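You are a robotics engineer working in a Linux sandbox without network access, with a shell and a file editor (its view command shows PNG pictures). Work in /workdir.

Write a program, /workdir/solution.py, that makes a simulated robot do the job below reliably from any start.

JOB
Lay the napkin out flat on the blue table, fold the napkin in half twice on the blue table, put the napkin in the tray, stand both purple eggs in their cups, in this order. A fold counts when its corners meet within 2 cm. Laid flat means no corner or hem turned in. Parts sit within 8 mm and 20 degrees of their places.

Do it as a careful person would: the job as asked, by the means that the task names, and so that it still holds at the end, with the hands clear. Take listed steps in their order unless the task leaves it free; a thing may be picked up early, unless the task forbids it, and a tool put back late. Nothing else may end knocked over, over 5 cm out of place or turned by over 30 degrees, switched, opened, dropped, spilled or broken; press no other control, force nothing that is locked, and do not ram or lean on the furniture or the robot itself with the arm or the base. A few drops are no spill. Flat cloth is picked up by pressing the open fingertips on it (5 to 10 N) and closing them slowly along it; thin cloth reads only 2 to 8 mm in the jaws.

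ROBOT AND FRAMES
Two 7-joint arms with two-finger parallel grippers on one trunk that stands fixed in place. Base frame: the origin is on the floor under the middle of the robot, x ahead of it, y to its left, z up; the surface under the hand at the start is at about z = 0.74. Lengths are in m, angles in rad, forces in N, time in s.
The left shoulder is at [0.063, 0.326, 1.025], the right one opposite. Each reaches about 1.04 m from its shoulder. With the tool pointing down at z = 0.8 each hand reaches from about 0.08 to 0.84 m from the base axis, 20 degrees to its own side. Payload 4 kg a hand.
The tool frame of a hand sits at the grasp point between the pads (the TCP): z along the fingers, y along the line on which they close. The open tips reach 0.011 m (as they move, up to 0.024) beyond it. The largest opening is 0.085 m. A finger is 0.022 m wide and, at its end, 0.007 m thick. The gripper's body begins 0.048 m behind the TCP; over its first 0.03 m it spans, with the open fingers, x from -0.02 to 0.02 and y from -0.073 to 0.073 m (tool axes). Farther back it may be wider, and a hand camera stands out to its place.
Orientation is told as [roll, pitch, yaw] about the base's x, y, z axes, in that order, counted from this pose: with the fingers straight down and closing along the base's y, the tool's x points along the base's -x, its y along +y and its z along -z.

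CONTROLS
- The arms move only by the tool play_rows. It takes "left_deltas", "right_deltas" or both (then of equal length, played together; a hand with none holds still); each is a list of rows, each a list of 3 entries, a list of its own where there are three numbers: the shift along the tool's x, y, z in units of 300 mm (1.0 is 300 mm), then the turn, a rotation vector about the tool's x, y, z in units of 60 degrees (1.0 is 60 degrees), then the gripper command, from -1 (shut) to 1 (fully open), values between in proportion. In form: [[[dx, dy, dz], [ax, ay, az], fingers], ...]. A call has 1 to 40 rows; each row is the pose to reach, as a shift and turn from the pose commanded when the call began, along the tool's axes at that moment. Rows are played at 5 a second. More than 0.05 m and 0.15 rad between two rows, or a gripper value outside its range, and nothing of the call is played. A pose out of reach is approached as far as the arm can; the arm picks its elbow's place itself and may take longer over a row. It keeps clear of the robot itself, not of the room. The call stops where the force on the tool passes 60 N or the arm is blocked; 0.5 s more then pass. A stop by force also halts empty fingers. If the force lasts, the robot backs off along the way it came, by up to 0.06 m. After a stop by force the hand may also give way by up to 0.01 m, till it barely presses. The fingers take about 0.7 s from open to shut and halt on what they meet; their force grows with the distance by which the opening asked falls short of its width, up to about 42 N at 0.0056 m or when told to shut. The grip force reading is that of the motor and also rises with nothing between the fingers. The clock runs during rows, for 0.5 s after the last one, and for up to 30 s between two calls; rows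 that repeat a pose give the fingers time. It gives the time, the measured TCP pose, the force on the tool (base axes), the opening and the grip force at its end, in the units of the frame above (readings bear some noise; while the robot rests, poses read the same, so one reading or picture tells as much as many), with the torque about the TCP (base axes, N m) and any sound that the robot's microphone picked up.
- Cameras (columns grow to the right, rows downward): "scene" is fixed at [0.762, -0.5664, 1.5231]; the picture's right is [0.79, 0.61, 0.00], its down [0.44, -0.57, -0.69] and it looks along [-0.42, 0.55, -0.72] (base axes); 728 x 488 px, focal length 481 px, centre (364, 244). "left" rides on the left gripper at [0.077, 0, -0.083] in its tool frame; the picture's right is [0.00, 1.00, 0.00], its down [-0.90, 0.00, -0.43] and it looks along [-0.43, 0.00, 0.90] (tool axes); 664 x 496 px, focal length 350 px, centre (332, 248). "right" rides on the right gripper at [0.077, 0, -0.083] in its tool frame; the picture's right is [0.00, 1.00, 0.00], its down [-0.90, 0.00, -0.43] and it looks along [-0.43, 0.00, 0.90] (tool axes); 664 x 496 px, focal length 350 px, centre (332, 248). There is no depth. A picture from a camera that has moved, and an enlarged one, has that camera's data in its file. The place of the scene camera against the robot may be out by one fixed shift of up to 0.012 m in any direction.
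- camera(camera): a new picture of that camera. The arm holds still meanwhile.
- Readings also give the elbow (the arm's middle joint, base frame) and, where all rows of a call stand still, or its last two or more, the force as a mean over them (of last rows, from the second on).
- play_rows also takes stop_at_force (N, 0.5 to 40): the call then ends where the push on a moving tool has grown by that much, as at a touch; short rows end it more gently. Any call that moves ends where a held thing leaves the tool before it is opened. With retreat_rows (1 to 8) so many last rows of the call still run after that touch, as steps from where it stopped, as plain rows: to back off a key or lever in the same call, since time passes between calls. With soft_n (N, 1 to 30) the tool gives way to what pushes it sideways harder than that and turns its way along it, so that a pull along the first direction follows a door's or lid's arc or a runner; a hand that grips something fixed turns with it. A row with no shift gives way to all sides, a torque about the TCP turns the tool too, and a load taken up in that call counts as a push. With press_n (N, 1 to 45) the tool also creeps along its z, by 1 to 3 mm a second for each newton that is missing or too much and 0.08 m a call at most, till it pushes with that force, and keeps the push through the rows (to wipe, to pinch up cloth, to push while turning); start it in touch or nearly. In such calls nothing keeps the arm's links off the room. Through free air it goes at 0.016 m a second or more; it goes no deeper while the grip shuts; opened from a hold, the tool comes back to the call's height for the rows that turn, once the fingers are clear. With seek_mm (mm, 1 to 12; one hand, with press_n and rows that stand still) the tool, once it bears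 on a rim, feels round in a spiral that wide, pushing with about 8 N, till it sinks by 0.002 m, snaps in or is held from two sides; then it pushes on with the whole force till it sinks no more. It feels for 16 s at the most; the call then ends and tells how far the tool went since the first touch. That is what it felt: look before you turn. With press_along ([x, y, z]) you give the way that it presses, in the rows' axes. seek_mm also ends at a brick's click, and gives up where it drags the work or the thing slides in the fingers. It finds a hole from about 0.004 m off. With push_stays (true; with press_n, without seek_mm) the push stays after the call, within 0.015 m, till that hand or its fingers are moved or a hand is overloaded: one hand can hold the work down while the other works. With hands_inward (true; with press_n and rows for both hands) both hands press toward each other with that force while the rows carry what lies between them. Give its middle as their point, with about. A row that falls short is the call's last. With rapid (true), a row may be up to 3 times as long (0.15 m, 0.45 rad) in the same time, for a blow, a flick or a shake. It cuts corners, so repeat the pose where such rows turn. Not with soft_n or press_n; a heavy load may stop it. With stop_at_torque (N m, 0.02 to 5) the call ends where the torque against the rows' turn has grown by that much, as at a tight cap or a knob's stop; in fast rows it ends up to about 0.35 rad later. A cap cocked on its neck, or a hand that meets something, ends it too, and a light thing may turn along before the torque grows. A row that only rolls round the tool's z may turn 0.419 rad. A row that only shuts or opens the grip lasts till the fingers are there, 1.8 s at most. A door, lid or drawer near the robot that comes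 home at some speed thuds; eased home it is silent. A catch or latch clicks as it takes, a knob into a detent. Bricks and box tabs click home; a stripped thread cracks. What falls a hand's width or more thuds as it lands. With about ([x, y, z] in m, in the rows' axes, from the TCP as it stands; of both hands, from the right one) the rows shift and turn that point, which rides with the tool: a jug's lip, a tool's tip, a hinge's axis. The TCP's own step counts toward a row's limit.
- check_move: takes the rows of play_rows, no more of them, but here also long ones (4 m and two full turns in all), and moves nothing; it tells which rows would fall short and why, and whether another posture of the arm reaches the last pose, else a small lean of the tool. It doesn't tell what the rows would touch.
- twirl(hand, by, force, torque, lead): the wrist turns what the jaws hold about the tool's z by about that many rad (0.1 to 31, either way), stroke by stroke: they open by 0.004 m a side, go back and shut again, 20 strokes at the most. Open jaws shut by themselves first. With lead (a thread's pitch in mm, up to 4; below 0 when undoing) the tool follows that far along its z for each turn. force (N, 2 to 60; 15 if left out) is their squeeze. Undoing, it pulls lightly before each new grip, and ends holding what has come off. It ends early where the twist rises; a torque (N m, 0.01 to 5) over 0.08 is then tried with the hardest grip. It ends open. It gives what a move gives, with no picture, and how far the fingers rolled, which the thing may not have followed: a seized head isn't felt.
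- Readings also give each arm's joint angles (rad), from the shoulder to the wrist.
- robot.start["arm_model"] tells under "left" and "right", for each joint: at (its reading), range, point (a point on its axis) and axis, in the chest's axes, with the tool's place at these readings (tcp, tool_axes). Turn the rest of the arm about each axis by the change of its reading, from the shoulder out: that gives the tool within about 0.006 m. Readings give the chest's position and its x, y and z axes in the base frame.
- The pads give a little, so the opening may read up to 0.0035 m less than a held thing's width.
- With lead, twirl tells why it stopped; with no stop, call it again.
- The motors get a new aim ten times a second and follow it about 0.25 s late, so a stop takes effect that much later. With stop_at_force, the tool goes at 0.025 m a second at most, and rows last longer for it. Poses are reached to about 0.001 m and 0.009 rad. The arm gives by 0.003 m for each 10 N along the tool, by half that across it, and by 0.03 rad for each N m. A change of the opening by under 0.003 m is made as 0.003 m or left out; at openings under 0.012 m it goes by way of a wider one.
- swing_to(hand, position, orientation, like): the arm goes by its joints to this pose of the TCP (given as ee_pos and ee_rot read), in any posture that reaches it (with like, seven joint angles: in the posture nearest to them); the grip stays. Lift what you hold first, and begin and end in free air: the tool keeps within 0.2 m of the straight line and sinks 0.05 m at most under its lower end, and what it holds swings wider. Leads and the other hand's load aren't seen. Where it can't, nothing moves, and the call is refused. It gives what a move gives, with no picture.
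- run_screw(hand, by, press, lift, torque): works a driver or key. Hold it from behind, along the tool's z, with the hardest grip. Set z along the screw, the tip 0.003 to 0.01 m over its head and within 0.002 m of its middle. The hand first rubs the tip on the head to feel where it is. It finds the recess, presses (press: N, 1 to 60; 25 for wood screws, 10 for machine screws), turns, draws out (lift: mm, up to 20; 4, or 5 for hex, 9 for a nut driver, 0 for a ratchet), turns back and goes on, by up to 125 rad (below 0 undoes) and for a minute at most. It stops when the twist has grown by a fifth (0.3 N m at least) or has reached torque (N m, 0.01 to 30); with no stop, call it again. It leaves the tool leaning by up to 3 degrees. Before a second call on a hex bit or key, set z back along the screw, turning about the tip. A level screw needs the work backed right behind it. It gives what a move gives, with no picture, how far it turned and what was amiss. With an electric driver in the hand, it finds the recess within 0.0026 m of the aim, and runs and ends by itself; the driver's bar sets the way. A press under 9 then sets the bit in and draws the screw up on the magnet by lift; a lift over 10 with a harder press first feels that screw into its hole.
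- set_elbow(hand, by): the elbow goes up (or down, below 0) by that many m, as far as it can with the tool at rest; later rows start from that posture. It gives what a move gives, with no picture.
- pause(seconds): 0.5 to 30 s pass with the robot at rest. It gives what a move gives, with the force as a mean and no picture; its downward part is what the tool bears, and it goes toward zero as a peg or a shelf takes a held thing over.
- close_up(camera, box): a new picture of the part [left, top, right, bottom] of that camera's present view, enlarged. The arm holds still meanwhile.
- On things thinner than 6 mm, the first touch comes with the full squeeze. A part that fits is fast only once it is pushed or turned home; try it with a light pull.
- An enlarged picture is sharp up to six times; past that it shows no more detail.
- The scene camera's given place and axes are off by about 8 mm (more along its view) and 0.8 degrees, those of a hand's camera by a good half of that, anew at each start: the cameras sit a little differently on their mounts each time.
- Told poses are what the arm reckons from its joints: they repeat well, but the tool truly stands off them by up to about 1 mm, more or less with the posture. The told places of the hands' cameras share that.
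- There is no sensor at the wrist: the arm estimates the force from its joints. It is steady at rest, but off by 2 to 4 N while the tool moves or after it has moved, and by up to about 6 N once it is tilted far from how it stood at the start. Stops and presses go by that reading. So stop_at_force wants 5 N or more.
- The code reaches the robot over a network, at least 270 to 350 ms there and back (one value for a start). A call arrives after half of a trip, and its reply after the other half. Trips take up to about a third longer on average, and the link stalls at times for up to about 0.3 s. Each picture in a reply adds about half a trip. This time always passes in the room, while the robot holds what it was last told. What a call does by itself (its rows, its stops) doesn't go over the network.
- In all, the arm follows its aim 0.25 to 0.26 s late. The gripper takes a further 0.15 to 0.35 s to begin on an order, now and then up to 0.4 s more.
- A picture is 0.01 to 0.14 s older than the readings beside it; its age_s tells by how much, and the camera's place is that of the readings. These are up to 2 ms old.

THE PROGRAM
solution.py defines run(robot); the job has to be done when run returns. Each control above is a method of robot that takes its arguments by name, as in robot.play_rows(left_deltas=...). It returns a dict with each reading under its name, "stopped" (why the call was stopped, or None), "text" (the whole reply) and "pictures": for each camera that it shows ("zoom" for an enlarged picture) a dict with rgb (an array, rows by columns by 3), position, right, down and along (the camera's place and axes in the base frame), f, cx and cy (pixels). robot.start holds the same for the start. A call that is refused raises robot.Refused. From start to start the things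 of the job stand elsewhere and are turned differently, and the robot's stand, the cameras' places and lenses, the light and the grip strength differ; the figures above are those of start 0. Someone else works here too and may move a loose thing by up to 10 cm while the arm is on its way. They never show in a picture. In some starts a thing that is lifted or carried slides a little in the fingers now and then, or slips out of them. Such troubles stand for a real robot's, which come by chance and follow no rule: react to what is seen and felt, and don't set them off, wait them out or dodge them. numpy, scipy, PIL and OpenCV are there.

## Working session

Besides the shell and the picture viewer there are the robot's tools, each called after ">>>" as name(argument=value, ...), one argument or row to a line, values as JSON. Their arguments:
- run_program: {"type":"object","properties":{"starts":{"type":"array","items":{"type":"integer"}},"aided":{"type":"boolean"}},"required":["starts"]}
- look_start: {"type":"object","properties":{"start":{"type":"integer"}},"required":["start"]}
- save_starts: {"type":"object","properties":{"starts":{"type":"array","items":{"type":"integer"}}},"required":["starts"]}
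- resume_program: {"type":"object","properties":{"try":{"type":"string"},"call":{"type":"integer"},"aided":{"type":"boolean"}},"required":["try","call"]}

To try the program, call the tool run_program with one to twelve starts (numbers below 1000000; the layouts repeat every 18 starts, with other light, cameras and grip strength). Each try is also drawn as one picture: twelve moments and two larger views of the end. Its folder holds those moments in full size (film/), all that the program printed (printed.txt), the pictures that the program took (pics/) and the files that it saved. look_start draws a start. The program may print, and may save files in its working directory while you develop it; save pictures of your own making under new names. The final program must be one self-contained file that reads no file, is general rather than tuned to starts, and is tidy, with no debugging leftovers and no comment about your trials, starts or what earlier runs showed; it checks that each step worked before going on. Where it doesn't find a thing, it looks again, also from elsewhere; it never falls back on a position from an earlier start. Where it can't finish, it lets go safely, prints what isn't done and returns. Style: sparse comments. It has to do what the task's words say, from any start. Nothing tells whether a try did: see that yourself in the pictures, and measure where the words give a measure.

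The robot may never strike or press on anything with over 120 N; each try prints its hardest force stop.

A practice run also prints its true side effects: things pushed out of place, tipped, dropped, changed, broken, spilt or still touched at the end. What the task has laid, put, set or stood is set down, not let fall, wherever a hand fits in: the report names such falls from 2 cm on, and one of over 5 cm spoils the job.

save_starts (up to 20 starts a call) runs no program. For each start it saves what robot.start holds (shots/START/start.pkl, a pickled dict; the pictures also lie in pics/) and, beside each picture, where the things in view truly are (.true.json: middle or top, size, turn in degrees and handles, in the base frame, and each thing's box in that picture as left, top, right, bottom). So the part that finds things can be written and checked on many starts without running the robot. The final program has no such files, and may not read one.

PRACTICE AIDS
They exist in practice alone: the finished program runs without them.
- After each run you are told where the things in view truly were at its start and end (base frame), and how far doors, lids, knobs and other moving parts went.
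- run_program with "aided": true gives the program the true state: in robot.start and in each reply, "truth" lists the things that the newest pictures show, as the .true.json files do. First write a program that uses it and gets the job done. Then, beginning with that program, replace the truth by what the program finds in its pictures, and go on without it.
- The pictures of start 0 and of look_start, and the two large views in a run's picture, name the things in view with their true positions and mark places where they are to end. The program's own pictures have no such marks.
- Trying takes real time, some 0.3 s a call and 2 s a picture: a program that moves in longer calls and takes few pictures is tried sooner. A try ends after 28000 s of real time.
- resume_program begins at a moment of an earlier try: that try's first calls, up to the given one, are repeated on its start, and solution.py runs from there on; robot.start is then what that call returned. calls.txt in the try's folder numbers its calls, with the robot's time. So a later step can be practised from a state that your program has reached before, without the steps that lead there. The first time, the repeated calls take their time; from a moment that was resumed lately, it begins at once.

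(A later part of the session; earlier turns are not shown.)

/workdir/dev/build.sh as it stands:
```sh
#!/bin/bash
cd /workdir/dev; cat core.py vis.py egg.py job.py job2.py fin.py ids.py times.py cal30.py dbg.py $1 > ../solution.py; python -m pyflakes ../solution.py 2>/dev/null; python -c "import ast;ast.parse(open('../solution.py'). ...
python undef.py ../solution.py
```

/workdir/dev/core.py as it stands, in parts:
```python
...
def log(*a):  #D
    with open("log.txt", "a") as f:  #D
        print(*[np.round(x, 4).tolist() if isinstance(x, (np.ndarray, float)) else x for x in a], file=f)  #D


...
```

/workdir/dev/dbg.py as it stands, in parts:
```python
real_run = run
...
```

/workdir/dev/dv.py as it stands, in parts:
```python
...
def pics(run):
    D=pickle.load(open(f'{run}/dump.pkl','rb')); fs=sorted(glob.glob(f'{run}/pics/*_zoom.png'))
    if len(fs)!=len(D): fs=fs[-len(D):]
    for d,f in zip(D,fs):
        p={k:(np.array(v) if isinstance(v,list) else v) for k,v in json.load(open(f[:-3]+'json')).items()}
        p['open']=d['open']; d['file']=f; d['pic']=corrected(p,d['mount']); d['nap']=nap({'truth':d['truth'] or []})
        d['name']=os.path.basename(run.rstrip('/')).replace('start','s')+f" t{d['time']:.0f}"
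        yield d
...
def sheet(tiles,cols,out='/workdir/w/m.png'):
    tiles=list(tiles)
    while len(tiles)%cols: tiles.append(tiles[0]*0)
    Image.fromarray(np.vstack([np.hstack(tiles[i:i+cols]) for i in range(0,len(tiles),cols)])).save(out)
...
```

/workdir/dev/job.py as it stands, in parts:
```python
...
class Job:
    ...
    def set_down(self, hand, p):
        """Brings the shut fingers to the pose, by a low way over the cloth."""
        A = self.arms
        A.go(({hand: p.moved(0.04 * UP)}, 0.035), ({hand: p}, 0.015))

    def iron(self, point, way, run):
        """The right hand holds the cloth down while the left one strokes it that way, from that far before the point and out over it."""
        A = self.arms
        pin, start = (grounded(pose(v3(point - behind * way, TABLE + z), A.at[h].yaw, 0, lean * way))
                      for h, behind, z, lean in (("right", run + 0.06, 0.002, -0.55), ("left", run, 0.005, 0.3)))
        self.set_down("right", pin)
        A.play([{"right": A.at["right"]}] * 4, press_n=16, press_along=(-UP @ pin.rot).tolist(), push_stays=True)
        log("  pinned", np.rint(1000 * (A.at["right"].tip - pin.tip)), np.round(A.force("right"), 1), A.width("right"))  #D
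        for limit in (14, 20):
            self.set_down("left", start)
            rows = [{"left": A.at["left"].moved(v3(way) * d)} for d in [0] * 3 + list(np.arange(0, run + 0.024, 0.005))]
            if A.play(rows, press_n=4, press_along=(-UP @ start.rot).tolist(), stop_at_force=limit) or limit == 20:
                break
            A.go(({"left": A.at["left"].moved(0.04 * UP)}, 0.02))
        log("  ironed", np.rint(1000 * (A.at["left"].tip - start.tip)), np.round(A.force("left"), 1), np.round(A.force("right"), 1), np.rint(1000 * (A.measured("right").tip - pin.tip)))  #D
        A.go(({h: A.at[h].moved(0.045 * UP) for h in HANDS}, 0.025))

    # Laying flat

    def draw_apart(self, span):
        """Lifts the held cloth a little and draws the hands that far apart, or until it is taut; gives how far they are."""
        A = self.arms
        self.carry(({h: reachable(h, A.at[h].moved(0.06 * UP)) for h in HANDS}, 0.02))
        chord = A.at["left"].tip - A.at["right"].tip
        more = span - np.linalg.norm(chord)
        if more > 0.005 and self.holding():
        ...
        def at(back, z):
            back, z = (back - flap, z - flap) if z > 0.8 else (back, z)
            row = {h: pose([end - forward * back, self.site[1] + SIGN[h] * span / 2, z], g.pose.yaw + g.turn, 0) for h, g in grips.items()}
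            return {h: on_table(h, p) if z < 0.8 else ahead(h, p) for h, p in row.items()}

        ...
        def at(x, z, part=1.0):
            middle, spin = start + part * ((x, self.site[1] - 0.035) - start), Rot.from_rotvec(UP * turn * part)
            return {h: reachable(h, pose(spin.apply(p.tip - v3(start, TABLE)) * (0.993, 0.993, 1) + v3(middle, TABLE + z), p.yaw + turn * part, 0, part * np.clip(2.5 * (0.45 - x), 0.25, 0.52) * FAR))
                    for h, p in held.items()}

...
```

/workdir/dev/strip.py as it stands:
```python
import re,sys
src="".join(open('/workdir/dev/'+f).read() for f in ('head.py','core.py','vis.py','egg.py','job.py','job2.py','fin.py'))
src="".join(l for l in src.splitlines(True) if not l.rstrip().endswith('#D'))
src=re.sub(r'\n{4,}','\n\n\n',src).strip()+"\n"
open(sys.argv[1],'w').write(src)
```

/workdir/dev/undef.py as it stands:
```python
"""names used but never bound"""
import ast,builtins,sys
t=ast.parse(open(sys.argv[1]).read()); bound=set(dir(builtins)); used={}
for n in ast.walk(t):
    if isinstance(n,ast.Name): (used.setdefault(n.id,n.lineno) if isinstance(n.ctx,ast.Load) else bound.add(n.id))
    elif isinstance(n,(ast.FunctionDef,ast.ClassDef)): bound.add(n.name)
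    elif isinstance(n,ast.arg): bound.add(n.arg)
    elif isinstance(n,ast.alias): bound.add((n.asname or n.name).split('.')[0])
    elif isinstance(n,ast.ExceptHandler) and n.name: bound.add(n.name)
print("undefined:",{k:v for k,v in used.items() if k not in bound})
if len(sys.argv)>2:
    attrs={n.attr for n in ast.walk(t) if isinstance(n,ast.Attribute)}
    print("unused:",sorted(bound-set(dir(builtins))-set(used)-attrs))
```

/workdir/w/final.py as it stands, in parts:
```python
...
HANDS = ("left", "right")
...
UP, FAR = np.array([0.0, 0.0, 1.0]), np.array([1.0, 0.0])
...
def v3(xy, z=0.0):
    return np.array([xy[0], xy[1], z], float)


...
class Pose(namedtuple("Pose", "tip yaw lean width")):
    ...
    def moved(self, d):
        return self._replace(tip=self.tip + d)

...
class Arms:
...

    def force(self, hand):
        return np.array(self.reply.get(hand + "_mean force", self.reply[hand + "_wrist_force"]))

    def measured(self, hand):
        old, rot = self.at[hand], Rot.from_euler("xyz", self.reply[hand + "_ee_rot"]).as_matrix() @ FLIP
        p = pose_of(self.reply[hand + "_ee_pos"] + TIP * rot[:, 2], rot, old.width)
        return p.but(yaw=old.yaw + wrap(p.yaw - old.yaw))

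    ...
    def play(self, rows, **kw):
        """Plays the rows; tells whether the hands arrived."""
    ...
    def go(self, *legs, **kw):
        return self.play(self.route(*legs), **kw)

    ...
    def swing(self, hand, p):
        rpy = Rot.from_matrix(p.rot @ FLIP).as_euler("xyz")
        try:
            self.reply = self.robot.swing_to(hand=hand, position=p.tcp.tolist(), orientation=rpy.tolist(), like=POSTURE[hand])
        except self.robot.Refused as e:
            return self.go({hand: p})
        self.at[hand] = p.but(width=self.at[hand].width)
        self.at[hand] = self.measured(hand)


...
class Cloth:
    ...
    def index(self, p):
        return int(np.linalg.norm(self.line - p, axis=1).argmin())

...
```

```bash
cd /workdir/dev; python - <<'E'
j=open('job.py').read()
i=j.index('        for limit in (14, 20):'); k=j.index('    # Laying flat')
j=j[:i]+'''        for limit in (14, 20):
            self.set_down("left", start)
            rows = [{"left": A.at["left"].moved(v3(way) * d)} for d in [0] * 3 + list(np.arange(0, run + 0.024, 0.005))]
            smooth = A.play(rows, press_n=4, press_along=(-UP @ start.rot).tolist(), stop_at_force=limit)
            log("  ironed", np.rint(1000 * (A.at["left"].tip - start.tip)), np.round(A.force("left"), 1), np.round(A.force("right"), 1), np.rint(1000 * (A.measured("right").tip - pin.tip)))  #D
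            if smooth:
                break
            A.go(({"left": A.at["left"].moved(0.03 * UP)}, 0.02))
        A.go(({h: A.at[h].moved(0.045 * UP) for h in HANDS}, 0.025))

'''+j[k:]
open('job.py','w').write(j)
j=open('core.py').read()
j=j.replace('''    def force(self, hand):
        return np.array(self.reply.get(hand + "_mean force", self.reply[hand + "_wrist_force"]))

''','''    def force(self, hand):  #D
        return np.array(self.reply.get(hand + "_mean force", self.reply[hand + "_wrist_force"]))  #D
  #D
''')
j=j.replace('''        except self.robot.Refused as e:
            log("refused", hand, str(e))  #D''','''        except self.robot.Refused:
            log("refused", hand)  #D''')
open('core.py','w').write(j)
E
cat > m13.py <<'E'


def main(robot):
    global PATIENCE
    PATIENCE = 950
    real_run(robot)
E
python strip.py ../w/final.py; python undef.py ../w/final.py x; wc ../w/final.py; ./build.sh m13.py; grep -n "def nap" -A4 core.py
```

```text
undefined: {}
unused: ['_', '__init__']
 1432  9710 74016 ../w/final.py
undefined: {}
265:def nap(reply):  #D
266-    return next((t for t in reply.get("truth", []) if t["name"] == "napkin"), None)  #D
```

>>> run_program(
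  starts=[54,55,56,57,58,59,60,61,62,63,69,71],
)

```text
start 54: the program ran to its end; ended at 608 s after 250 calls; force stops 0; side effects: none; picture: runs/088_start54/film.png
truly, at the start (base frame, m): napkin middle [0.569, 0.157, 0.756], its own corners [[0.532, 0.149, 0.741], [0.465, 0.186, 0.754], [0.565, 0.277, 0.741], [0.7, 0.075, 0.741]], 31% lying open; blue table top [0.597, 0.298, 0.74], turned 90.0 degrees; breakfast tray top [0.452, -0.18, 0.745], turned -90.0 degrees; purple egg middle [0.382, -0.395, 0.775], turned 90.0 degrees; purple egg middle [0.45, -0.395, 0.775], turned 90.0 degrees; tray middle [0.452, -0.18, 0.75], turned -90.0 degrees; double egg cup middle [0.575, -0.18, 0.76], turned 90.0 degrees; green iced cake middle [0.417, 0.5, 0.752], turned -175.0 degrees; drying stand middle [0.416, -0.395, 0.747], turned 180.0 degrees
truly, at the end (base frame, m): napkin middle [0.45, -0.184, 0.748], its own corners [[0.366, -0.098, 0.756], [0.376, -0.09, 0.746], [0.38, -0.093, 0.747], [0.366, -0.095, 0.755]], 26% lying open; blue table top [0.597, 0.298, 0.74], turned 90.0 degrees; breakfast tray top [0.452, -0.18, 0.745], turned -90.0 degrees; purple egg middle [0.575, -0.215, 0.79], turned 88.0 degrees; purple egg middle [0.573, -0.143, 0.79], turned 91.0 degrees; double egg cup middle [0.575, -0.18, 0.76], turned 90.0 degrees; tray middle [0.452, -0.18, 0.75], turned -90.0 degrees; green iced cake middle [0.417, 0.5, 0.752], turned -175.0 degrees; pink cake box right side middle [0.45, 0.592, 0.741], turned to 0.0 degrees (shut 90.0, open 0.0); pink cake box right front ear middle [0.36, 0.592, 0.741], turned to -0.0 degrees (shut 90.0, open 0.0); pink cake box right back ear middle [0.538, 0.592, 0.741], turned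 to 0.0 degrees (shut 90.0, open 0.0); pink cake box middle [0.45, 0.7, 0.741], turned -90.0 degrees; pink cake box front wall middle [0.362, 0.7, 0.741], turned to -0.0 degrees (shut 90.0, open 0.0); pink cake box wall top middle [0.337, 0.7, 0.741], turned to -0.0 degrees (shut 90.0, open 0.0); pink cake box inner wall middle [0.312, 0.7, 0.741], turned to 0.0 degrees (shut 90.0, open 0.0); pink cake box back wall middle [0.538, 0.7, 0.741], turned to -0.0 degrees (shut 90.0, open 0.0)
truly, parts that move: pink cake box right side turns from 90 (shut) to 0 (open) degrees: 0 at the start, 0 to 0 on the way, 0 at the end; pink cake box right back ear turns from 90 (shut) to 0 (open) degrees: 0 at the start, 0 to 0 on the way, 0 at the end; pink cake box right lid wing turns from 90 (shut) to 0 (open) degrees: 0 at the start, 0 to 0 on the way, 0 at the end; pink cake box right front ear turns from 90 (shut) to 0 (open) degrees: -0 at the start, -0 to -0 on the way, -0 at the end; pink cake box back wall turns from 90 (shut) to 0 (open) degrees: -0 at the start, -0 to -0 on the way, -0 at the end; pink cake box lid turns from 90 (shut) to 0 (open) degrees: -0 at the start, -0 to -0 on the way, -0 at the end; pink cake box front wall turns from 90 (shut) to 0 (open) degrees: -0 at the start, -0 to -0 on the way, -0 at the end; pink cake box wall top turns from 90 (shut) to 0 (open) degrees: -0 at the start, -0 to -0 on the way, -0 at the end
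Done.

start 55: the program ran to its end; ended at 1078 s after 417 calls; force stops 0; side effects: none; picture: runs/088_start55/film.png
truly, at the start (base frame, m): napkin middle [0.592, 0.152, 0.757], its own corners [[0.576, 0.114, 0.741], [0.488, 0.175, 0.751], [0.522, 0.257, 0.741], [0.732, 0.102, 0.741]], 31% lying open; blue table top [0.597, 0.248, 0.74], turned 90.0 degrees; breakfast tray top [0.452, -0.23, 0.745], turned -90.0 degrees; purple egg middle [0.346, -0.41, 0.761], turned 173.0 degrees; purple egg middle [0.666, -0.392, 0.761], turned 59.0 degrees; double egg cup middle [0.575, -0.23, 0.76], turned 90.0 degrees; tray middle [0.452, -0.23, 0.75], turned -90.0 degrees; drying stand middle [0.487, -0.415, 0.747], turned -180.0 degrees; green iced cake middle [0.417, 0.45, 0.752], turned -175.0 degrees; pink cake box right back ear middle [0.538, 0.542, 0.741], turned to 0.0 degrees (shut 90.0, open 0.0); pink cake box right side middle [0.45, 0.542, 0.741], turned to 0.0 degrees (shut 90.0, open 0.0)
truly, at the end (base frame, m): napkin middle [0.451, -0.229, 0.749], its own corners [[0.382, -0.13, 0.754], [0.379, -0.135, 0.753], [0.378, -0.142, 0.758], [0.381, -0.13, 0.746]], 25% lying open; blue table top [0.597, 0.248, 0.74], turned 90.0 degrees; breakfast tray top [0.452, -0.23, 0.745], turned -90.0 degrees; purple egg middle [0.573, -0.197, 0.79], turned 116.0 degrees; purple egg middle [0.573, -0.265, 0.79], turned -82.0 degrees; double egg cup middle [0.573, -0.23, 0.76], turned 90.0 degrees; tray middle [0.452, -0.23, 0.75], turned -90.0 degrees; green iced cake middle [0.417, 0.45, 0.752], turned -175.0 degrees; pink cake box right side middle [0.45, 0.542, 0.741], turned to 0.0 degrees (shut 90.0, open 0.0); pink cake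 box right front ear middle [0.36, 0.542, 0.741], turned to -0.0 degrees (shut 90.0, open 0.0); pink cake box right back ear middle [0.538, 0.542, 0.741], turned to 0.0 degrees (shut 90.0, open 0.0); pink cake box front wall middle [0.362, 0.65, 0.741], turned to -0.0 degrees (shut 90.0, open 0.0); pink cake box wall top middle [0.337, 0.65, 0.741], turned to -0.0 degrees (shut 90.0, open 0.0); pink cake box inner wall middle [0.312, 0.65, 0.741], turned to 0.0 degrees (shut 90.0, open 0.0); drying stand middle [0.487, -0.415, 0.747], turned -180.0 degrees; pink cake box back wall middle [0.538, 0.65, 0.741], turned to -0.0 degrees (shut 90.0, open 0.0)
truly, parts that move: pink cake box right back ear turns from 90 (shut) to 0 (open) degrees: 0 at the start, 0 to 0 on the way, 0 at the end; pink cake box right side turns from 90 (shut) to 0 (open) degrees: 0 at the start, 0 to 0 on the way, 0 at the end; pink cake box right front ear turns from 90 (shut) to 0 (open) degrees: -0 at the start, -0 to -0 on the way, -0 at the end; pink cake box right lid wing turns from 90 (shut) to 0 (open) degrees: 0 at the start, 0 to 0 on the way, 0 at the end; pink cake box back wall turns from 90 (shut) to 0 (open) degrees: -0 at the start, -0 to -0 on the way, -0 at the end; pink cake box lid turns from 90 (shut) to 0 (open) degrees: -0 at the start, -0 to -0 on the way, -0 at the end; pink cake box front wall turns from 90 (shut) to 0 (open) degrees: -0 at the start, -0 to -0 on the way, -0 at the end; pink cake box lid flap turns from 90 (shut) to 0 (open) degrees: 0 at the start, 0 to 0 on the way, 0 at the end
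Done.

start 56: the program ran to its end; ended at 822 s after 330 calls; force stops 0; side effects: none; picture: runs/088_start56/film.png
truly, at the start (base frame, m): napkin middle [0.42, 0.152, 0.759], its own corners [[0.364, 0.134, 0.741], [0.317, 0.146, 0.758], [0.375, 0.243, 0.741], [0.597, 0.137, 0.741]], 29% lying open; blue table top [0.547, 0.248, 0.74], turned 90.0 degrees; breakfast tray top [0.402, -0.23, 0.745], turned -90.0 degrees; purple egg middle [0.417, -0.407, 0.775], turned 88.0 degrees; purple egg middle [0.484, -0.41, 0.775], turned 88.0 degrees; double egg cup middle [0.525, -0.23, 0.76], turned 90.0 degrees; tray middle [0.402, -0.23, 0.75], turned -90.0 degrees; drying stand middle [0.451, -0.408, 0.747], turned 178.0 degrees; green iced cake middle [0.367, 0.45, 0.752], turned -175.0 degrees
truly, at the end (base frame, m): napkin middle [0.403, -0.233, 0.749], its own corners [[0.318, -0.152, 0.755], [0.321, -0.15, 0.755], [0.323, -0.14, 0.75], [0.319, -0.145, 0.748]], 26% lying open; blue table top [0.547, 0.248, 0.74], turned 90.0 degrees; breakfast tray top [0.402, -0.23, 0.745], turned -90.0 degrees; purple egg middle [0.526, -0.194, 0.79], turned 89.0 degrees; purple egg middle [0.527, -0.263, 0.79], turned 82.0 degrees; double egg cup middle [0.526, -0.229, 0.76], turned 90.0 degrees; tray middle [0.402, -0.23, 0.75], turned -90.0 degrees; green iced cake middle [0.367, 0.45, 0.752], turned -175.0 degrees; pink cake box right side middle [0.4, 0.542, 0.741], turned to 0.0 degrees (shut 90.0, open 0.0); pink cake box right back ear middle [0.488, 0.542, 0.741], turned to 0.0 degrees (shut 90.0, open 0.0); pink cake box right front ear middle [0.31, 0.542, 0.741], turned to -0.0 degrees (shut 90.0, open 0.0); pink cake box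 middle [0.4, 0.65, 0.741], turned -90.0 degrees; pink cake box right lid wing middle [0.574, 0.552, 0.741], turned to 0.0 degrees (shut 90.0, open 0.0); drying stand middle [0.451, -0.408, 0.747], turned 178.0 degrees; pink cake box front wall middle [0.312, 0.65, 0.741], turned to -0.0 degrees (shut 90.0, open 0.0); pink cake box wall top middle [0.287, 0.65, 0.741], turned to -0.0 degrees (shut 90.0, open 0.0)
truly, parts that move: pink cake box right back ear turns from 90 (shut) to 0 (open) degrees: 0 at the start, 0 to 0 on the way, 0 at the end; pink cake box right side turns from 90 (shut) to 0 (open) degrees: 0 at the start, 0 to 0 on the way, 0 at the end; pink cake box right front ear turns from 90 (shut) to 0 (open) degrees: -0 at the start, -0 to -0 on the way, -0 at the end; pink cake box right lid wing turns from 90 (shut) to 0 (open) degrees: 0 at the start, 0 to 0 on the way, 0 at the end; pink cake box front wall turns from 90 (shut) to 0 (open) degrees: -0 at the start, -0 to -0 on the way, -0 at the end; pink cake box wall top turns from 90 (shut) to 0 (open) degrees: -0 at the start, -0 to -0 on the way, -0 at the end; pink cake box inner wall turns from 90 (shut) to 0 (open) degrees: 0 at the start, 0 to 0 on the way, 0 at the end
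Done.

start 57: the program ran to its end; ended at 585 s after 246 calls; force stops 0; side effects: none; picture: runs/088_start57/film.png
truly, at the start (base frame, m): napkin middle [0.646, 0.212, 0.756], its own corners [[0.609, 0.199, 0.741], [0.552, 0.261, 0.751], [0.631, 0.322, 0.741], [0.769, 0.108, 0.742]], 32% lying open; blue table top [0.697, 0.348, 0.74], turned 90.0 degrees; breakfast tray top [0.552, -0.13, 0.745], turned -90.0 degrees; purple egg middle [0.442, -0.31, 0.761], turned -150.0 degrees; purple egg middle [0.77, -0.295, 0.761], turned 133.0 degrees; green iced cake middle [0.517, 0.55, 0.752], turned -175.0 degrees; drying stand middle [0.587, -0.315, 0.747], turned -180.0 degrees
truly, at the end (base frame, m): napkin middle [0.55, -0.13, 0.748], its own corners [[0.482, -0.03, 0.747], [0.481, -0.032, 0.746], [0.484, -0.034, 0.754], [0.49, -0.029, 0.747]], 25% lying open; blue table top [0.697, 0.348, 0.74], turned 90.0 degrees; breakfast tray top [0.552, -0.13, 0.745], turned -90.0 degrees; purple egg middle [0.67, -0.1, 0.79], turned 132.0 degrees; purple egg middle [0.672, -0.168, 0.79], turned -112.0 degrees; double egg cup middle [0.672, -0.133, 0.76], turned 92.0 degrees; tray middle [0.552, -0.13, 0.75], turned -90.0 degrees; pink cake box right front ear middle [0.46, 0.642, 0.741], turned to -0.0 degrees (shut 90.0, open 0.0); green iced cake middle [0.517, 0.55, 0.752], turned -175.0 degrees; drying stand middle [0.587, -0.315, 0.747], turned -180.0 degrees; pink cake box right side middle [0.55, 0.642, 0.741], turned to 0.0 degrees (shut 90.0, open 0.0); pink cake box inner wall middle [0.412, 0.75, 0.741], turned to 0.0 degrees (shut 90.0, open 0.0); pink cake box wall top middle [0.437, 0.75, 0.741], turned to -0.0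 degrees (shut 90.0, open 0.0); pink cake box front wall middle [0.462, 0.75, 0.741], turned to -0.0 degrees (shut 90.0, open 0.0); pink cake box middle [0.55, 0.75, 0.741], turned -90.0 degrees; pink cake box right back ear middle [0.638, 0.642, 0.741], turned to 0.0 degrees (shut 90.0, open 0.0)
truly, parts that move: pink cake box right back ear turns from 90 (shut) to 0 (open) degrees: 0 at the start, 0 to 0 on the way, 0 at the end; pink cake box right side turns from 90 (shut) to 0 (open) degrees: 0 at the start, 0 to 0 on the way, 0 at the end; pink cake box right lid wing turns from 90 (shut) to 0 (open) degrees: 0 at the start, 0 to 0 on the way, 0 at the end; pink cake box right front ear turns from 90 (shut) to 0 (open) degrees: -0 at the start, -0 to -0 on the way, -0 at the end; pink cake box back wall turns from 90 (shut) to 0 (open) degrees: -0 at the start, -0 to -0 on the way, -0 at the end; pink cake box lid turns from 90 (shut) to 0 (open) degrees: -0 at the start, -0 to -0 on the way, -0 at the end; pink cake box front wall turns from 90 (shut) to 0 (open) degrees: -0 at the start, -0 to -0 on the way, -0 at the end; pink cake box lid flap turns from 90 (shut) to 0 (open) degrees: 0 at the start, 0 to 0 on the way, 0 at the end
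Done.

start 58: the program ran to its end; ended at 855 s after 341 calls; force stops 0; side effects: none; picture: runs/088_start58/film.png
truly, at the start (base frame, m): napkin middle [0.582, 0.205, 0.757], its own corners [[0.572, 0.151, 0.74], [0.495, 0.159, 0.745], [0.526, 0.286, 0.742], [0.756, 0.202, 0.743]], 34% lying open; blue table top [0.647, 0.248, 0.74], turned 90.0 degrees; breakfast tray top [0.502, -0.23, 0.745], turned -90.0 degrees; purple egg middle [0.716, -0.437, 0.761], turned 69.0 degrees; purple egg middle [0.542, -0.404, 0.775], turned 88.0 degrees; green iced cake middle [0.467, 0.45, 0.752], turned -175.0 degrees; drying stand middle [0.508, -0.403, 0.747], turned 178.0 degrees
truly, at the end (base frame, m): napkin middle [0.501, -0.231, 0.749], its own corners [[0.429, -0.135, 0.746], [0.429, -0.141, 0.758], [0.427, -0.143, 0.757], [0.425, -0.137, 0.746]], 25% lying open; blue table top [0.647, 0.248, 0.74], turned 90.0 degrees; breakfast tray top [0.502, -0.23, 0.745], turned -90.0 degrees; purple egg middle [0.625, -0.265, 0.79], turned -102.0 degrees; purple egg middle [0.625, -0.197, 0.79], turned 86.0 degrees; double egg cup middle [0.625, -0.23, 0.76], turned 90.0 degrees; tray middle [0.502, -0.23, 0.75], turned -90.0 degrees; green iced cake middle [0.467, 0.45, 0.752], turned -175.0 degrees; pink cake box right side middle [0.5, 0.542, 0.741], turned to 0.0 degrees (shut 90.0, open 0.0); pink cake box inner wall middle [0.362, 0.65, 0.741], turned to 0.0 degrees (shut 90.0, open 0.0); pink cake box middle [0.5, 0.65, 0.741], turned -90.0 degrees; pink cake box right back ear middle [0.588, 0.542, 0.741], turned to 0.0 degrees (shut 90.0, open 0.0); drying stand middle [0.508, -0.404, 0.747], turned 178.0 degrees; pink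 cake box back wall middle [0.588, 0.65, 0.741], turned to -0.0 degrees (shut 90.0, open 0.0); pink cake box right lid wing middle [0.674, 0.552, 0.741], turned to 0.0 degrees (shut 90.0, open 0.0); pink cake box left side middle [0.5, 0.758, 0.741], turned to 0.0 degrees (shut 90.0, open 0.0)
truly, parts that move: pink cake box right front ear turns from 90 (shut) to 0 (open) degrees: -0 at the start, -0 to -0 on the way, -0 at the end; pink cake box right side turns from 90 (shut) to 0 (open) degrees: 0 at the start, 0 to 0 on the way, 0 at the end; pink cake box right back ear turns from 90 (shut) to 0 (open) degrees: 0 at the start, 0 to 0 on the way, 0 at the end; pink cake box right lid wing turns from 90 (shut) to 0 (open) degrees: 0 at the start, 0 to 0 on the way, 0 at the end; pink cake box back wall turns from 90 (shut) to 0 (open) degrees: -0 at the start, -0 to -0 on the way, -0 at the end; pink cake box front wall turns from 90 (shut) to 0 (open) degrees: -0 at the start, -0 to -0 on the way, -0 at the end; pink cake box lid turns from 90 (shut) to 0 (open) degrees: -0 at the start, -0 to -0 on the way, -0 at the end; pink cake box wall top turns from 90 (shut) to 0 (open) degrees: -0 at the start, -0 to -0 on the way, -0 at the end
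Done.

start 59: the program ran to its end; ended at 377 s after 147 calls; force stops 0; side effects: none; picture: runs/088_start59/film.png
truly, at the start (base frame, m): napkin middle [0.564, 0.33, 0.757], its own corners [[0.537, 0.293, 0.741], [0.465, 0.333, 0.766], [0.503, 0.449, 0.741], [0.707, 0.273, 0.741]], 32% lying open; breakfast tray top [0.452, -0.13, 0.745], turned -90.0 degrees; purple egg middle [0.4, -0.347, 0.761], turned -173.0 degrees; purple egg middle [0.607, -0.322, 0.775], turned 83.0 degrees; double egg cup middle [0.575, -0.13, 0.76], turned 90.0 degrees; tray middle [0.452, -0.13, 0.75], turned -90.0 degrees; drying stand middle [0.573, -0.318, 0.747], turned 173.0 degrees; green iced cake middle [0.417, 0.55, 0.752], turned -175.0 degrees
truly, at the end (base frame, m): napkin middle [0.453, -0.125, 0.749], its own corners [[0.367, -0.039, 0.754], [0.369, -0.036, 0.748], [0.368, -0.034, 0.746], [0.373, -0.049, 0.756]], 25% lying open; blue table top [0.597, 0.348, 0.74], turned 90.0 degrees; breakfast tray top [0.452, -0.13, 0.745], turned -90.0 degrees; purple egg middle [0.573, -0.093, 0.789], turned -88.0 degrees; purple egg middle [0.607, -0.322, 0.775], turned 83.0 degrees; double egg cup middle [0.575, -0.131, 0.76], turned 90.0 degrees; tray middle [0.452, -0.13, 0.75], turned -90.0 degrees; green iced cake middle [0.417, 0.55, 0.752], turned -175.0 degrees; pink cake box right side middle [0.45, 0.642, 0.741], turned to 0.0 degrees (shut 90.0, open 0.0); pink cake box right front ear middle [0.36, 0.642, 0.741], turned to -0.0 degrees (shut 90.0, open 0.0); pink cake box right back ear middle [0.538, 0.642, 0.741], turned to 0.0 degrees (shut 90.0, open 0.0); pink cake box middle [0.45, 0.75, 0.741], turned -90.0 degrees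; drying stand middle [0.573, -0.318, 0.747], turned 173.0 degrees; pink cake box inner wall middle [0.312, 0.75, 0.741], turned to 0.0 degrees (shut 90.0, open 0.0); pink cake box back wall middle [0.538, 0.75, 0.741], turned to -0.0 degrees (shut 90.0, open 0.0); pink cake box right lid wing middle [0.624, 0.652, 0.741], turned to 0.0 degrees (shut 90.0, open 0.0)
truly, parts that move: pink cake box right side turns from 90 (shut) to 0 (open) degrees: 0 at the start, 0 to 0 on the way, 0 at the end; pink cake box right back ear turns from 90 (shut) to 0 (open) degrees: 0 at the start, 0 to 0 on the way, 0 at the end; pink cake box right front ear turns from 90 (shut) to 0 (open) degrees: -0 at the start, -0 to -0 on the way, -0 at the end; pink cake box right lid wing turns from 90 (shut) to 0 (open) degrees: 0 at the start, 0 to 0 on the way, 0 at the end; pink cake box back wall turns from 90 (shut) to 0 (open) degrees: -0 at the start, -0 to -0 on the way, -0 at the end; pink cake box lid turns from 90 (shut) to 0 (open) degrees: -0 at the start, -0 to -0 on the way, -0 at the end; pink cake box lid flap turns from 90 (shut) to 0 (open) degrees: 0 at the start, 0 to 0 on the way, 0 at the end; pink cake box left back ear turns from 90 (shut) to 0 (open) degrees: 0 at the start, 0 to 0 on the way, 0 at the end
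Stopped: the cups were not found
Not done: stand both eggs in their cups

start 60: the program ran to its end; ended at 514 s after 224 calls; force stops 0; side effects: none; picture: runs/088_start60/film.png
truly, at the start (base frame, m): napkin middle [0.6, 0.177, 0.758], its own corners [[0.583, 0.143, 0.74], [0.505, 0.174, 0.763], [0.535, 0.305, 0.741], [0.743, 0.147, 0.741]], 31% lying open; blue table top [0.647, 0.248, 0.74], turned 90.0 degrees; breakfast tray top [0.502, -0.23, 0.745], turned -90.0 degrees; purple egg middle [0.56, -0.408, 0.775], turned 86.0 degrees; purple egg middle [0.426, -0.396, 0.761], turned 177.0 degrees; tray middle [0.502, -0.23, 0.75], turned -90.0 degrees; double egg cup middle [0.625, -0.23, 0.76], turned 90.0 degrees; drying stand middle [0.594, -0.41, 0.747], turned 176.0 degrees; green iced cake middle [0.467, 0.45, 0.752], turned -175.0 degrees
truly, at the end (base frame, m): napkin middle [0.5, -0.23, 0.748], its own corners [[0.409, -0.148, 0.747], [0.406, -0.148, 0.746], [0.411, -0.157, 0.749], [0.413, -0.151, 0.748]], 26% lying open; blue table top [0.647, 0.248, 0.74], turned 90.0 degrees; breakfast tray top [0.502, -0.23, 0.745], turned -90.0 degrees; purple egg middle [0.631, -0.255, 0.79], turned 85.0 degrees; purple egg middle [0.629, -0.188, 0.79], turned -104.0 degrees; double egg cup middle [0.63, -0.222, 0.76], turned 91.0 degrees; tray middle [0.502, -0.23, 0.75], turned -90.0 degrees; green iced cake middle [0.467, 0.45, 0.752], turned -175.0 degrees; pink cake box right front ear middle [0.41, 0.542, 0.741], turned to -0.0 degrees (shut 90.0, open 0.0); pink cake box right side middle [0.5, 0.542, 0.741], turned to 0.0 degrees (shut 90.0, open 0.0); pink cake box front wall middle [0.412, 0.65, 0.741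], turned to -0.0 degrees (shut 90.0, open 0.0); pink cake box wall top middle [0.387, 0.65, 0.741], turned to -0.0 degrees (shut 90.0, open 0.0); pink cake box inner wall middle [0.362, 0.65, 0.741], turned to 0.0 degrees (shut 90.0, open 0.0); pink cake box middle [0.5, 0.65, 0.741], turned -90.0 degrees; pink cake box right back ear middle [0.588, 0.542, 0.741], turned to 0.0 degrees (shut 90.0, open 0.0); drying stand middle [0.594, -0.41, 0.747], turned 176.0 degrees
truly, parts that move: pink cake box right front ear turns from 90 (shut) to 0 (open) degrees: -0 at the start, -0 to -0 on the way, -0 at the end; pink cake box right side turns from 90 (shut) to 0 (open) degrees: 0 at the start, 0 to 0 on the way, 0 at the end; pink cake box right back ear turns from 90 (shut) to 0 (open) degrees: 0 at the start, 0 to 0 on the way, 0 at the end; pink cake box right lid wing turns from 90 (shut) to 0 (open) degrees: 0 at the start, 0 to 0 on the way, 0 at the end; pink cake box back wall turns from 90 (shut) to 0 (open) degrees: -0 at the start, -0 to -0 on the way, -0 at the end; pink cake box front wall turns from 90 (shut) to 0 (open) degrees: -0 at the start, -0 to -0 on the way, -0 at the end; pink cake box wall top turns from 90 (shut) to 0 (open) degrees: -0 at the start, -0 to -0 on the way, -0 at the end; pink cake box lid turns from 90 (shut) to 0 (open) degrees: -0 at the start, -0 to -0 on the way, -0 at the end
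Done.

start 61: the program ran to its end; ended at 452 s after 196 calls; force stops 0; side effects: none; picture: runs/088_start61/film.png
truly, at the start (base frame, m): napkin middle [0.612, 0.094, 0.756], its own corners [[0.587, 0.067, 0.741], [0.505, 0.114, 0.745], [0.572, 0.199, 0.743], [0.76, 0.044, 0.741]], 32% lying open; blue table top [0.647, 0.248, 0.74], turned 90.0 degrees; breakfast tray top [0.502, -0.23, 0.745], turned -90.0 degrees; purple egg middle [0.47, -0.421, 0.761], turned -141.0 degrees; purple egg middle [0.656, -0.428, 0.775], turned 85.0 degrees; tray middle [0.502, -0.23, 0.75], turned -90.0 degrees; double egg cup middle [0.625, -0.23, 0.76], turned 90.0 degrees; drying stand middle [0.622, -0.425, 0.747], turned 175.0 degrees; green iced cake middle [0.467, 0.45, 0.752], turned -175.0 degrees
truly, at the end (base frame, m): napkin middle [0.502, -0.227, 0.748], its own corners [[0.444, -0.127, 0.748], [0.437, -0.123, 0.747], [0.436, -0.121, 0.746], [0.442, -0.135, 0.756]], 26% lying open; blue table top [0.647, 0.248, 0.74], turned 90.0 degrees; breakfast tray top [0.502, -0.23, 0.745], turned -90.0 degrees; purple egg middle [0.625, -0.197, 0.79], turned -91.0 degrees; purple egg middle [0.626, -0.264, 0.79], turned 95.0 degrees; double egg cup middle [0.625, -0.23, 0.76], turned 90.0 degrees; tray middle [0.502, -0.23, 0.75], turned -90.0 degrees; green iced cake middle [0.467, 0.45, 0.752], turned -175.0 degrees; pink cake box right front ear middle [0.41, 0.542, 0.741], turned to -0.0 degrees (shut 90.0, open 0.0); pink cake box right side middle [0.5, 0.542, 0.741], turned to 0.0 degrees (shut 90.0, open 0.0); pink cake box front wall middle [0.412, 0.65, 0.741], turned to -0.0 degrees (shut 90.0, open 0.0); pink cake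 box middle [0.5, 0.65, 0.741], turned -90.0 degrees; pink cake box right back ear middle [0.588, 0.542, 0.741], turned to 0.0 degrees (shut 90.0, open 0.0); drying stand middle [0.623, -0.426, 0.747], turned 175.0 degrees; pink cake box back wall middle [0.588, 0.65, 0.741], turned to -0.0 degrees (shut 90.0, open 0.0); pink cake box left front ear middle [0.41, 0.758, 0.741], turned to -0.0 degrees (shut 90.0, open 0.0)
truly, parts that move: pink cake box right front ear turns from 90 (shut) to 0 (open) degrees: -0 at the start, -0 to -0 on the way, -0 at the end; pink cake box right side turns from 90 (shut) to 0 (open) degrees: 0 at the start, 0 to 0 on the way, 0 at the end; pink cake box right back ear turns from 90 (shut) to 0 (open) degrees: 0 at the start, 0 to 0 on the way, 0 at the end; pink cake box right lid wing turns from 90 (shut) to 0 (open) degrees: 0 at the start, 0 to 0 on the way, 0 at the end; pink cake box back wall turns from 90 (shut) to 0 (open) degrees: -0 at the start, -0 to -0 on the way, -0 at the end; pink cake box lid turns from 90 (shut) to 0 (open) degrees: -0 at the start, -0 to -0 on the way, -0 at the end; pink cake box front wall turns from 90 (shut) to 0 (open) degrees: -0 at the start, -0 to -0 on the way, -0 at the end; pink cake box lid flap turns from 90 (shut) to 0 (open) degrees: 0 at the start, 0 to 0 on the way, 0 at the end
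Done.

start 62: the program ran to its end; ended at 519 s after 217 calls; force stops 0; side effects: none; picture: runs/088_start62/film.png
truly, at the start (base frame, m): napkin middle [0.644, 0.104, 0.758], its own corners [[0.614, 0.079, 0.741], [0.556, 0.111, 0.785], [0.623, 0.203, 0.741], [0.796, 0.065, 0.741]], 34% lying open; blue table top [0.647, 0.198, 0.74], turned 90.0 degrees; breakfast tray top [0.502, -0.28, 0.745], turned -90.0 degrees; purple egg middle [0.443, -0.467, 0.775], turned 90.0 degrees; purple egg middle [0.778, -0.415, 0.761], turned 90.0 degrees; drying stand middle [0.477, -0.467, 0.747], turned -180.0 degrees; green iced cake middle [0.467, 0.4, 0.752], turned -175.0 degrees
truly, at the end (base frame, m): napkin middle [0.502, -0.281, 0.749], its own corners [[0.421, -0.2, 0.753], [0.423, -0.185, 0.748], [0.424, -0.185, 0.746], [0.423, -0.2, 0.754]], 25% lying open; blue table top [0.647, 0.198, 0.74], turned 90.0 degrees; breakfast tray top [0.502, -0.28, 0.745], turned -90.0 degrees; purple egg middle [0.626, -0.246, 0.79], turned 89.0 degrees; purple egg middle [0.625, -0.315, 0.79], turned -90.0 degrees; double egg cup middle [0.625, -0.28, 0.76], turned 90.0 degrees; tray middle [0.502, -0.28, 0.75], turned -90.0 degrees; green iced cake middle [0.467, 0.4, 0.752], turned -175.0 degrees; pink cake box right front ear middle [0.41, 0.492, 0.741], turned to -0.0 degrees (shut 90.0, open 0.0); pink cake box right side middle [0.5, 0.492, 0.741], turned to 0.0 degrees (shut 90.0, open 0.0); pink cake box front wall middle [0.412, 0.6, 0.741], turned to -0.0 degrees (shut 90.0, open 0.0); pink cake box inner wall middle [0.362, 0.6, 0.741], turned to 0.0 degrees (shut 90.0, open 0.0); pink cake box middle [0.5, 0.6, 0.741],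 turned -90.0 degrees; pink cake box right back ear middle [0.588, 0.492, 0.741], turned to 0.0 degrees (shut 90.0, open 0.0); drying stand middle [0.477, -0.468, 0.747], turned -180.0 degrees; pink cake box back wall middle [0.588, 0.6, 0.741], turned to -0.0 degrees (shut 90.0, open 0.0)
truly, parts that move: pink cake box right front ear turns from 90 (shut) to 0 (open) degrees: -0 at the start, -0 to -0 on the way, -0 at the end; pink cake box right side turns from 90 (shut) to 0 (open) degrees: 0 at the start, 0 to 0 on the way, 0 at the end; pink cake box right back ear turns from 90 (shut) to 0 (open) degrees: 0 at the start, 0 to 0 on the way, 0 at the end; pink cake box right lid wing turns from 90 (shut) to 0 (open) degrees: 0 at the start, 0 to 0 on the way, 0 at the end; pink cake box back wall turns from 90 (shut) to 0 (open) degrees: -0 at the start, -0 to -0 on the way, -0 at the end; pink cake box lid turns from 90 (shut) to 0 (open) degrees: -0 at the start, -0 to -0 on the way, -0 at the end; pink cake box lid flap turns from 90 (shut) to 0 (open) degrees: 0 at the start, 0 to 0 on the way, 0 at the end; pink cake box front wall turns from 90 (shut) to 0 (open) degrees: -0 at the start, -0 to -0 on the way, -0 at the end
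Done.

start 63: the program ran to its end; ended at 987 s after 369 calls; force stops 0; side effects: none; picture: runs/088_start63/film.png
truly, at the start (base frame, m): napkin middle [0.484, 0.236, 0.755], its own corners [[0.448, 0.221, 0.741], [0.393, 0.289, 0.745], [0.506, 0.329, 0.741], [0.594, 0.114, 0.741]], 32% lying open; blue table top [0.547, 0.398, 0.74], turned 90.0 degrees; breakfast tray top [0.402, -0.08, 0.745], turned -90.0 degrees; purple egg middle [0.264, -0.277, 0.761], turned 26.0 degrees; purple egg middle [0.595, -0.292, 0.761], turned 42.0 degrees; double egg cup middle [0.525, -0.08, 0.76], turned 90.0 degrees; tray middle [0.402, -0.08, 0.75], turned -90.0 degrees; drying stand middle [0.437, -0.265, 0.747], turned -180.0 degrees; green iced cake middle [0.367, 0.6, 0.752], turned -175.0 degrees
truly, at the end (base frame, m): napkin middle [0.601, 0.387, 0.754], its own corners [[0.473, 0.301, 0.756], [0.551, 0.308, 0.742], [0.616, 0.381, 0.752], [0.561, 0.374, 0.756]], 23% lying open; blue table top [0.547, 0.398, 0.74], turned 90.0 degrees; breakfast tray top [0.402, -0.08, 0.745], turned -90.0 degrees; purple egg middle [0.264, -0.277, 0.761], turned 26.0 degrees; purple egg middle [0.595, -0.292, 0.761], turned 42.0 degrees; tray middle [0.402, -0.08, 0.75], turned -90.0 degrees; double egg cup middle [0.525, -0.08, 0.76], turned 90.0 degrees; drying stand middle [0.437, -0.265, 0.747], turned -180.0 degrees; pink cake box right lid wing middle [0.574, 0.702, 0.741], turned to 0.0 degrees (shut 90.0, open 0.0); pink cake box right back ear middle [0.488, 0.692, 0.741], turned to 0.0 degrees (shut 90.0, open 0.0); green iced cake middle [0.367, 0.6, 0.752], turned -175.0 degrees; pink cake box right side middle [0.4, 0.692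, 0.741], turned to 0.0 degrees (shut 90.0, open 0.0); leaflet middle [0.791, 0.8, 0.873], turned -90.0 degrees; pink cake box lid flap middle [0.65, 0.8, 0.741], turned to 0.0 degrees (shut 90.0, open 0.0); pink cake box lid middle [0.572, 0.8, 0.741], turned to -0.0 degrees (shut 90.0, open 0.0)
truly, parts that move: pink cake box right back ear turns from 90 (shut) to 0 (open) degrees: 0 at the start, 0 to 0 on the way, 0 at the end; pink cake box right side turns from 90 (shut) to 0 (open) degrees: 0 at the start, 0 to 0 on the way, 0 at the end; pink cake box right lid wing turns from 90 (shut) to 0 (open) degrees: 0 at the start, 0 to 0 on the way, 0 at the end; pink cake box right front ear turns from 90 (shut) to 0 (open) degrees: -0 at the start, -0 to -0 on the way, -0 at the end; pink cake box back wall turns from 90 (shut) to 0 (open) degrees: -0 at the start, -0 to -0 on the way, -0 at the end; pink cake box lid turns from 90 (shut) to 0 (open) degrees: -0 at the start, -0 to -0 on the way, -0 at the end; pink cake box lid flap turns from 90 (shut) to 0 (open) degrees: 0 at the start, 0 to 0 on the way, 0 at the end; pink cake box front wall turns from 90 (shut) to 0 (open) degrees: -0 at the start, -0 to -0 on the way, -0 at the end
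Stopped: the napkin would not fold with its corners meeting
Not done: lay the napkin flat and fold it twice; put the napkin in the tray; stand both eggs in their cups

start 69: the program ran to its end; ended at 34 s after 13 calls; force stops 0; side effects: none; picture: runs/088_start69/film.png
truly, at the start (base frame, m): napkin middle [0.662, 0.328, 0.759], its own corners [[0.63, 0.313, 0.741], [0.563, 0.351, 0.741], [0.654, 0.423, 0.741], [0.798, 0.253, 0.741]], 28% lying open; blue table top [0.697, 0.398, 0.74], turned 90.0 degrees; breakfast tray top [0.552, -0.08, 0.745], turned -90.0 degrees; purple egg middle [0.423, -0.273, 0.761], turned 0.0 degrees; purple egg middle [0.777, -0.271, 0.761], turned 17.0 degrees; green iced cake middle [0.517, 0.6, 0.752], turned -175.0 degrees
truly, at the end (base frame, m): napkin middle [0.662, 0.328, 0.759], its own corners [[0.63, 0.313, 0.741], [0.563, 0.351, 0.741], [0.654, 0.423, 0.741], [0.798, 0.253, 0.741]], 28% lying open; blue table top [0.697, 0.398, 0.74], turned 90.0 degrees; breakfast tray top [0.552, -0.08, 0.745], turned -90.0 degrees; purple egg middle [0.423, -0.273, 0.761], turned 0.0 degrees; purple egg middle [0.777, -0.271, 0.761], turned 17.0 degrees
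Stopped: the tray with the cups was not found
Not done: lay the napkin flat and fold it twice; put the napkin in the tray; stand both eggs in their cups

start 71: the program ran to its end; ended at 1337 s after 501 calls; force stops 0; side effects: none; picture: runs/088_start71/film.png
truly, at the start (base frame, m): napkin middle [0.564, 0.164, 0.757], its own corners [[0.535, 0.14, 0.741], [0.455, 0.169, 0.751], [0.535, 0.283, 0.741], [0.733, 0.122, 0.741]], 34% lying open; blue table top [0.697, 0.248, 0.74], turned 90.0 degrees; breakfast tray top [0.552, -0.23, 0.745], turned -90.0 degrees; purple egg middle [0.463, -0.431, 0.761], turned -137.0 degrees; purple egg middle [0.654, -0.402, 0.775], turned 89.0 degrees; tray middle [0.552, -0.23, 0.75], turned -90.0 degrees; double egg cup middle [0.675, -0.23, 0.76], turned 90.0 degrees; drying stand middle [0.62, -0.402, 0.747], turned 179.0 degrees; green iced cake middle [0.517, 0.45, 0.752], turned -175.0 degrees; pink cake box right side middle [0.55, 0.542, 0.741], turned to 0.0 degrees (shut 90.0, open 0.0); pink cake box right front ear middle [0.46, 0.542, 0.741], turned to -0.0 degrees (shut 90.0, open 0.0)
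truly, at the end (base frame, m): napkin middle [0.554, -0.226, 0.749], its own corners [[0.464, -0.137, 0.746], [0.466, -0.139, 0.747], [0.477, -0.133, 0.75], [0.477, -0.148, 0.758]], 25% lying open; blue table top [0.697, 0.248, 0.74], turned 90.0 degrees; breakfast tray top [0.552, -0.23, 0.745], turned -90.0 degrees; purple egg middle [0.676, -0.264, 0.79], turned -112.0 degrees; purple egg middle [0.677, -0.195, 0.79], turned 85.0 degrees; double egg cup middle [0.676, -0.229, 0.76], turned 90.0 degrees; tray middle [0.552, -0.23, 0.75], turned -90.0 degrees; green iced cake middle [0.517, 0.45, 0.752], turned -175.0 degrees; pink cake box right side middle [0.55, 0.542, 0.741], turned to 0.0 degrees (shut 90.0, open 0.0); pink cake box front wall middle [0.462, 0.65, 0.741], turned to -0.0 degrees (shut 90.0, open 0.0); drying stand middle [0.62, -0.402, 0.747], turned 179.0 degrees; pink cake box middle [0.55, 0.65, 0.741], turned -90.0 degrees; pink cake box right back ear middle [0.638, 0.542, 0.741], turned to 0.0 degrees (shut 90.0, open 0.0); pink cake box left front ear middle [0.46, 0.758, 0.741], turned to -0.0 degrees (shut 90.0, open 0.0); pink cake box back wall middle [0.638, 0.65, 0.741], turned to -0.0 degrees (shut 90.0, open 0.0); pink cake box left side middle [0.55, 0.758, 0.741], turned to 0.0 degrees (shut 90.0, open 0.0)
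truly, parts that move: pink cake box right side turns from 90 (shut) to 0 (open) degrees: 0 at the start, 0 to 0 on the way, 0 at the end; pink cake box right front ear turns from 90 (shut) to 0 (open) degrees: -0 at the start, -0 to -0 on the way, -0 at the end; pink cake box right back ear turns from 90 (shut) to 0 (open) degrees: 0 at the start, 0 to 0 on the way, 0 at the end; pink cake box right lid wing turns from 90 (shut) to 0 (open) degrees: 0 at the start, 0 to 0 on the way, 0 at the end; pink cake box front wall turns from 90 (shut) to 0 (open) degrees: -0 at the start, -0 to -0 on the way, -0 at the end; pink cake box wall top turns from 90 (shut) to 0 (open) degrees: -0 at the start, -0 to -0 on the way, -0 at the end; pink cake box back wall turns from 90 (shut) to 0 (open) degrees: -0 at the start, -0 to -0 on the way, -0 at the end; pink cake box lid turns from 90 (shut) to 0 (open) degrees: -0 at the start, -0 to -0 on the way, -0 at the end
Done.
```

```bash
cd /workdir; tail -15 runs/088_start69/log.txt | cut -c1-200; tail -22 runs/088_start59/log.txt | cut -c1-200; cd dev; python - <<'E'
from dv import *
ims=[]
for s,n in ((69,5),(59,4)):
    ds=list(pics(f'../runs/088_start{s}'))
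    for d in ds[-n:]:
        im=np.array(Image.open(d['file']).convert('RGB')); print(d['name'],im.shape); im=cv2.resize(im,(600,448)); cv2.putText(im,d['name'],(2,11),0,0.4,(255,255,255),1); ims.append(im)
sheet(ims,3)
E
```

```text
swing right 6.9 [-0.257, 0.251, -0.487, 1.607, 0.12, 1.312, -0.25] None
swing left 16.3 [-0.199, 0.257, -0.478, 1.6, 0.12, 1.312, -0.3] None
  ironed [-1.0, 101.0, -5.0] [-0.9, -3.2, 2.6] [-0.3, 5.2, 15.3] [2.0, 8.0, -3.0]
overview 256.4 None top None [0, 0, 0, 0] z [-740, -740, -740, -740] area 0.261  c0k1:0.95(487,243) c0k0:0.77(308,227)
  corner [178.0, 186.0, 180.0, 177.0] 5 [0.99, 0.99, 0.99, 0.99, 0.99, 0.99, 0.97, 0.97] [6.0, -6.0] -3.1
  pinch 279.2 [('right', [0.08, -0.1], 5.41, 0.002)] [4]
  landmark 0.69 0.0 [6.0, 13.0]
  landmark 0.92 -0.05 [-0.0, -8.0]
  @held seen [3.0, 9.0]
  landmark 0.98 0.0 [-1.0, -6.0]
  @held seen [1.0, 2.0]
  joints right [0.274, 0.058, -0.506, 1.091, 0.209, 1.824, -0.705] [0.0821, -0.33, 1.4449]
cups [[0.575, -0.0955], [0.5752, -0.164]]
EGGS 324.3 [[0.4011, -0.345, 0.775], [0.6071, -0.3214, 0.775]] [None, None] []
  fit 3 [0.3996, -0.3469, 0.7614] [-0.9917, -0.1282, 0.0125] 0.1163
  try 4.04 [0.3975, -0.3472, 0.7537] 3.2701 [0.272, 0.0352] [0.5717, -0.0875, 0.7838] 1.9635 [0.2995, -0.723] 0.804
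  can every row is in reach
  fit 4 [0.3996, -0.3469, 0.7614] [-0.9917, -0.1264, 0.0246] 0.1093
  grip 345.5 0.042 15.9 [-0.323, 0.766, -0.452, 1.909, 0.438, 0.864, -0.274]
  set 353.0 0.042 [-1.4, 3.8, 5.2] [-0.18, 1.122, -0.468, 1.23, -0.358, 1.124, -1.068]
  joints right [-0.239, 1.079, -0.447, 1.103, -0.344, 1.328, -1.089] [0.4169, -0.4229, 1.2259]
cups [[0.5752, -0.1648], [0.5146, -0.1841]]
cups [[0.574, -0.0908], [0.5752, -0.1645]]
cups [[0.5751, -0.1648], [0.5146, -0.184]]
088_s69 t20 (496, 664, 3)
088_s69 t22 (496, 664, 3)
088_s69 t25 (496, 664, 3)
088_s69 t28 (496, 664, 3)
088_s69 t32 (496, 664, 3)
088_s59 t364 (496, 664, 3)
088_s59 t369 (496, 664, 3)
088_s59 t372 (496, 664, 3)
088_s59 t376 (496, 664, 3)
```

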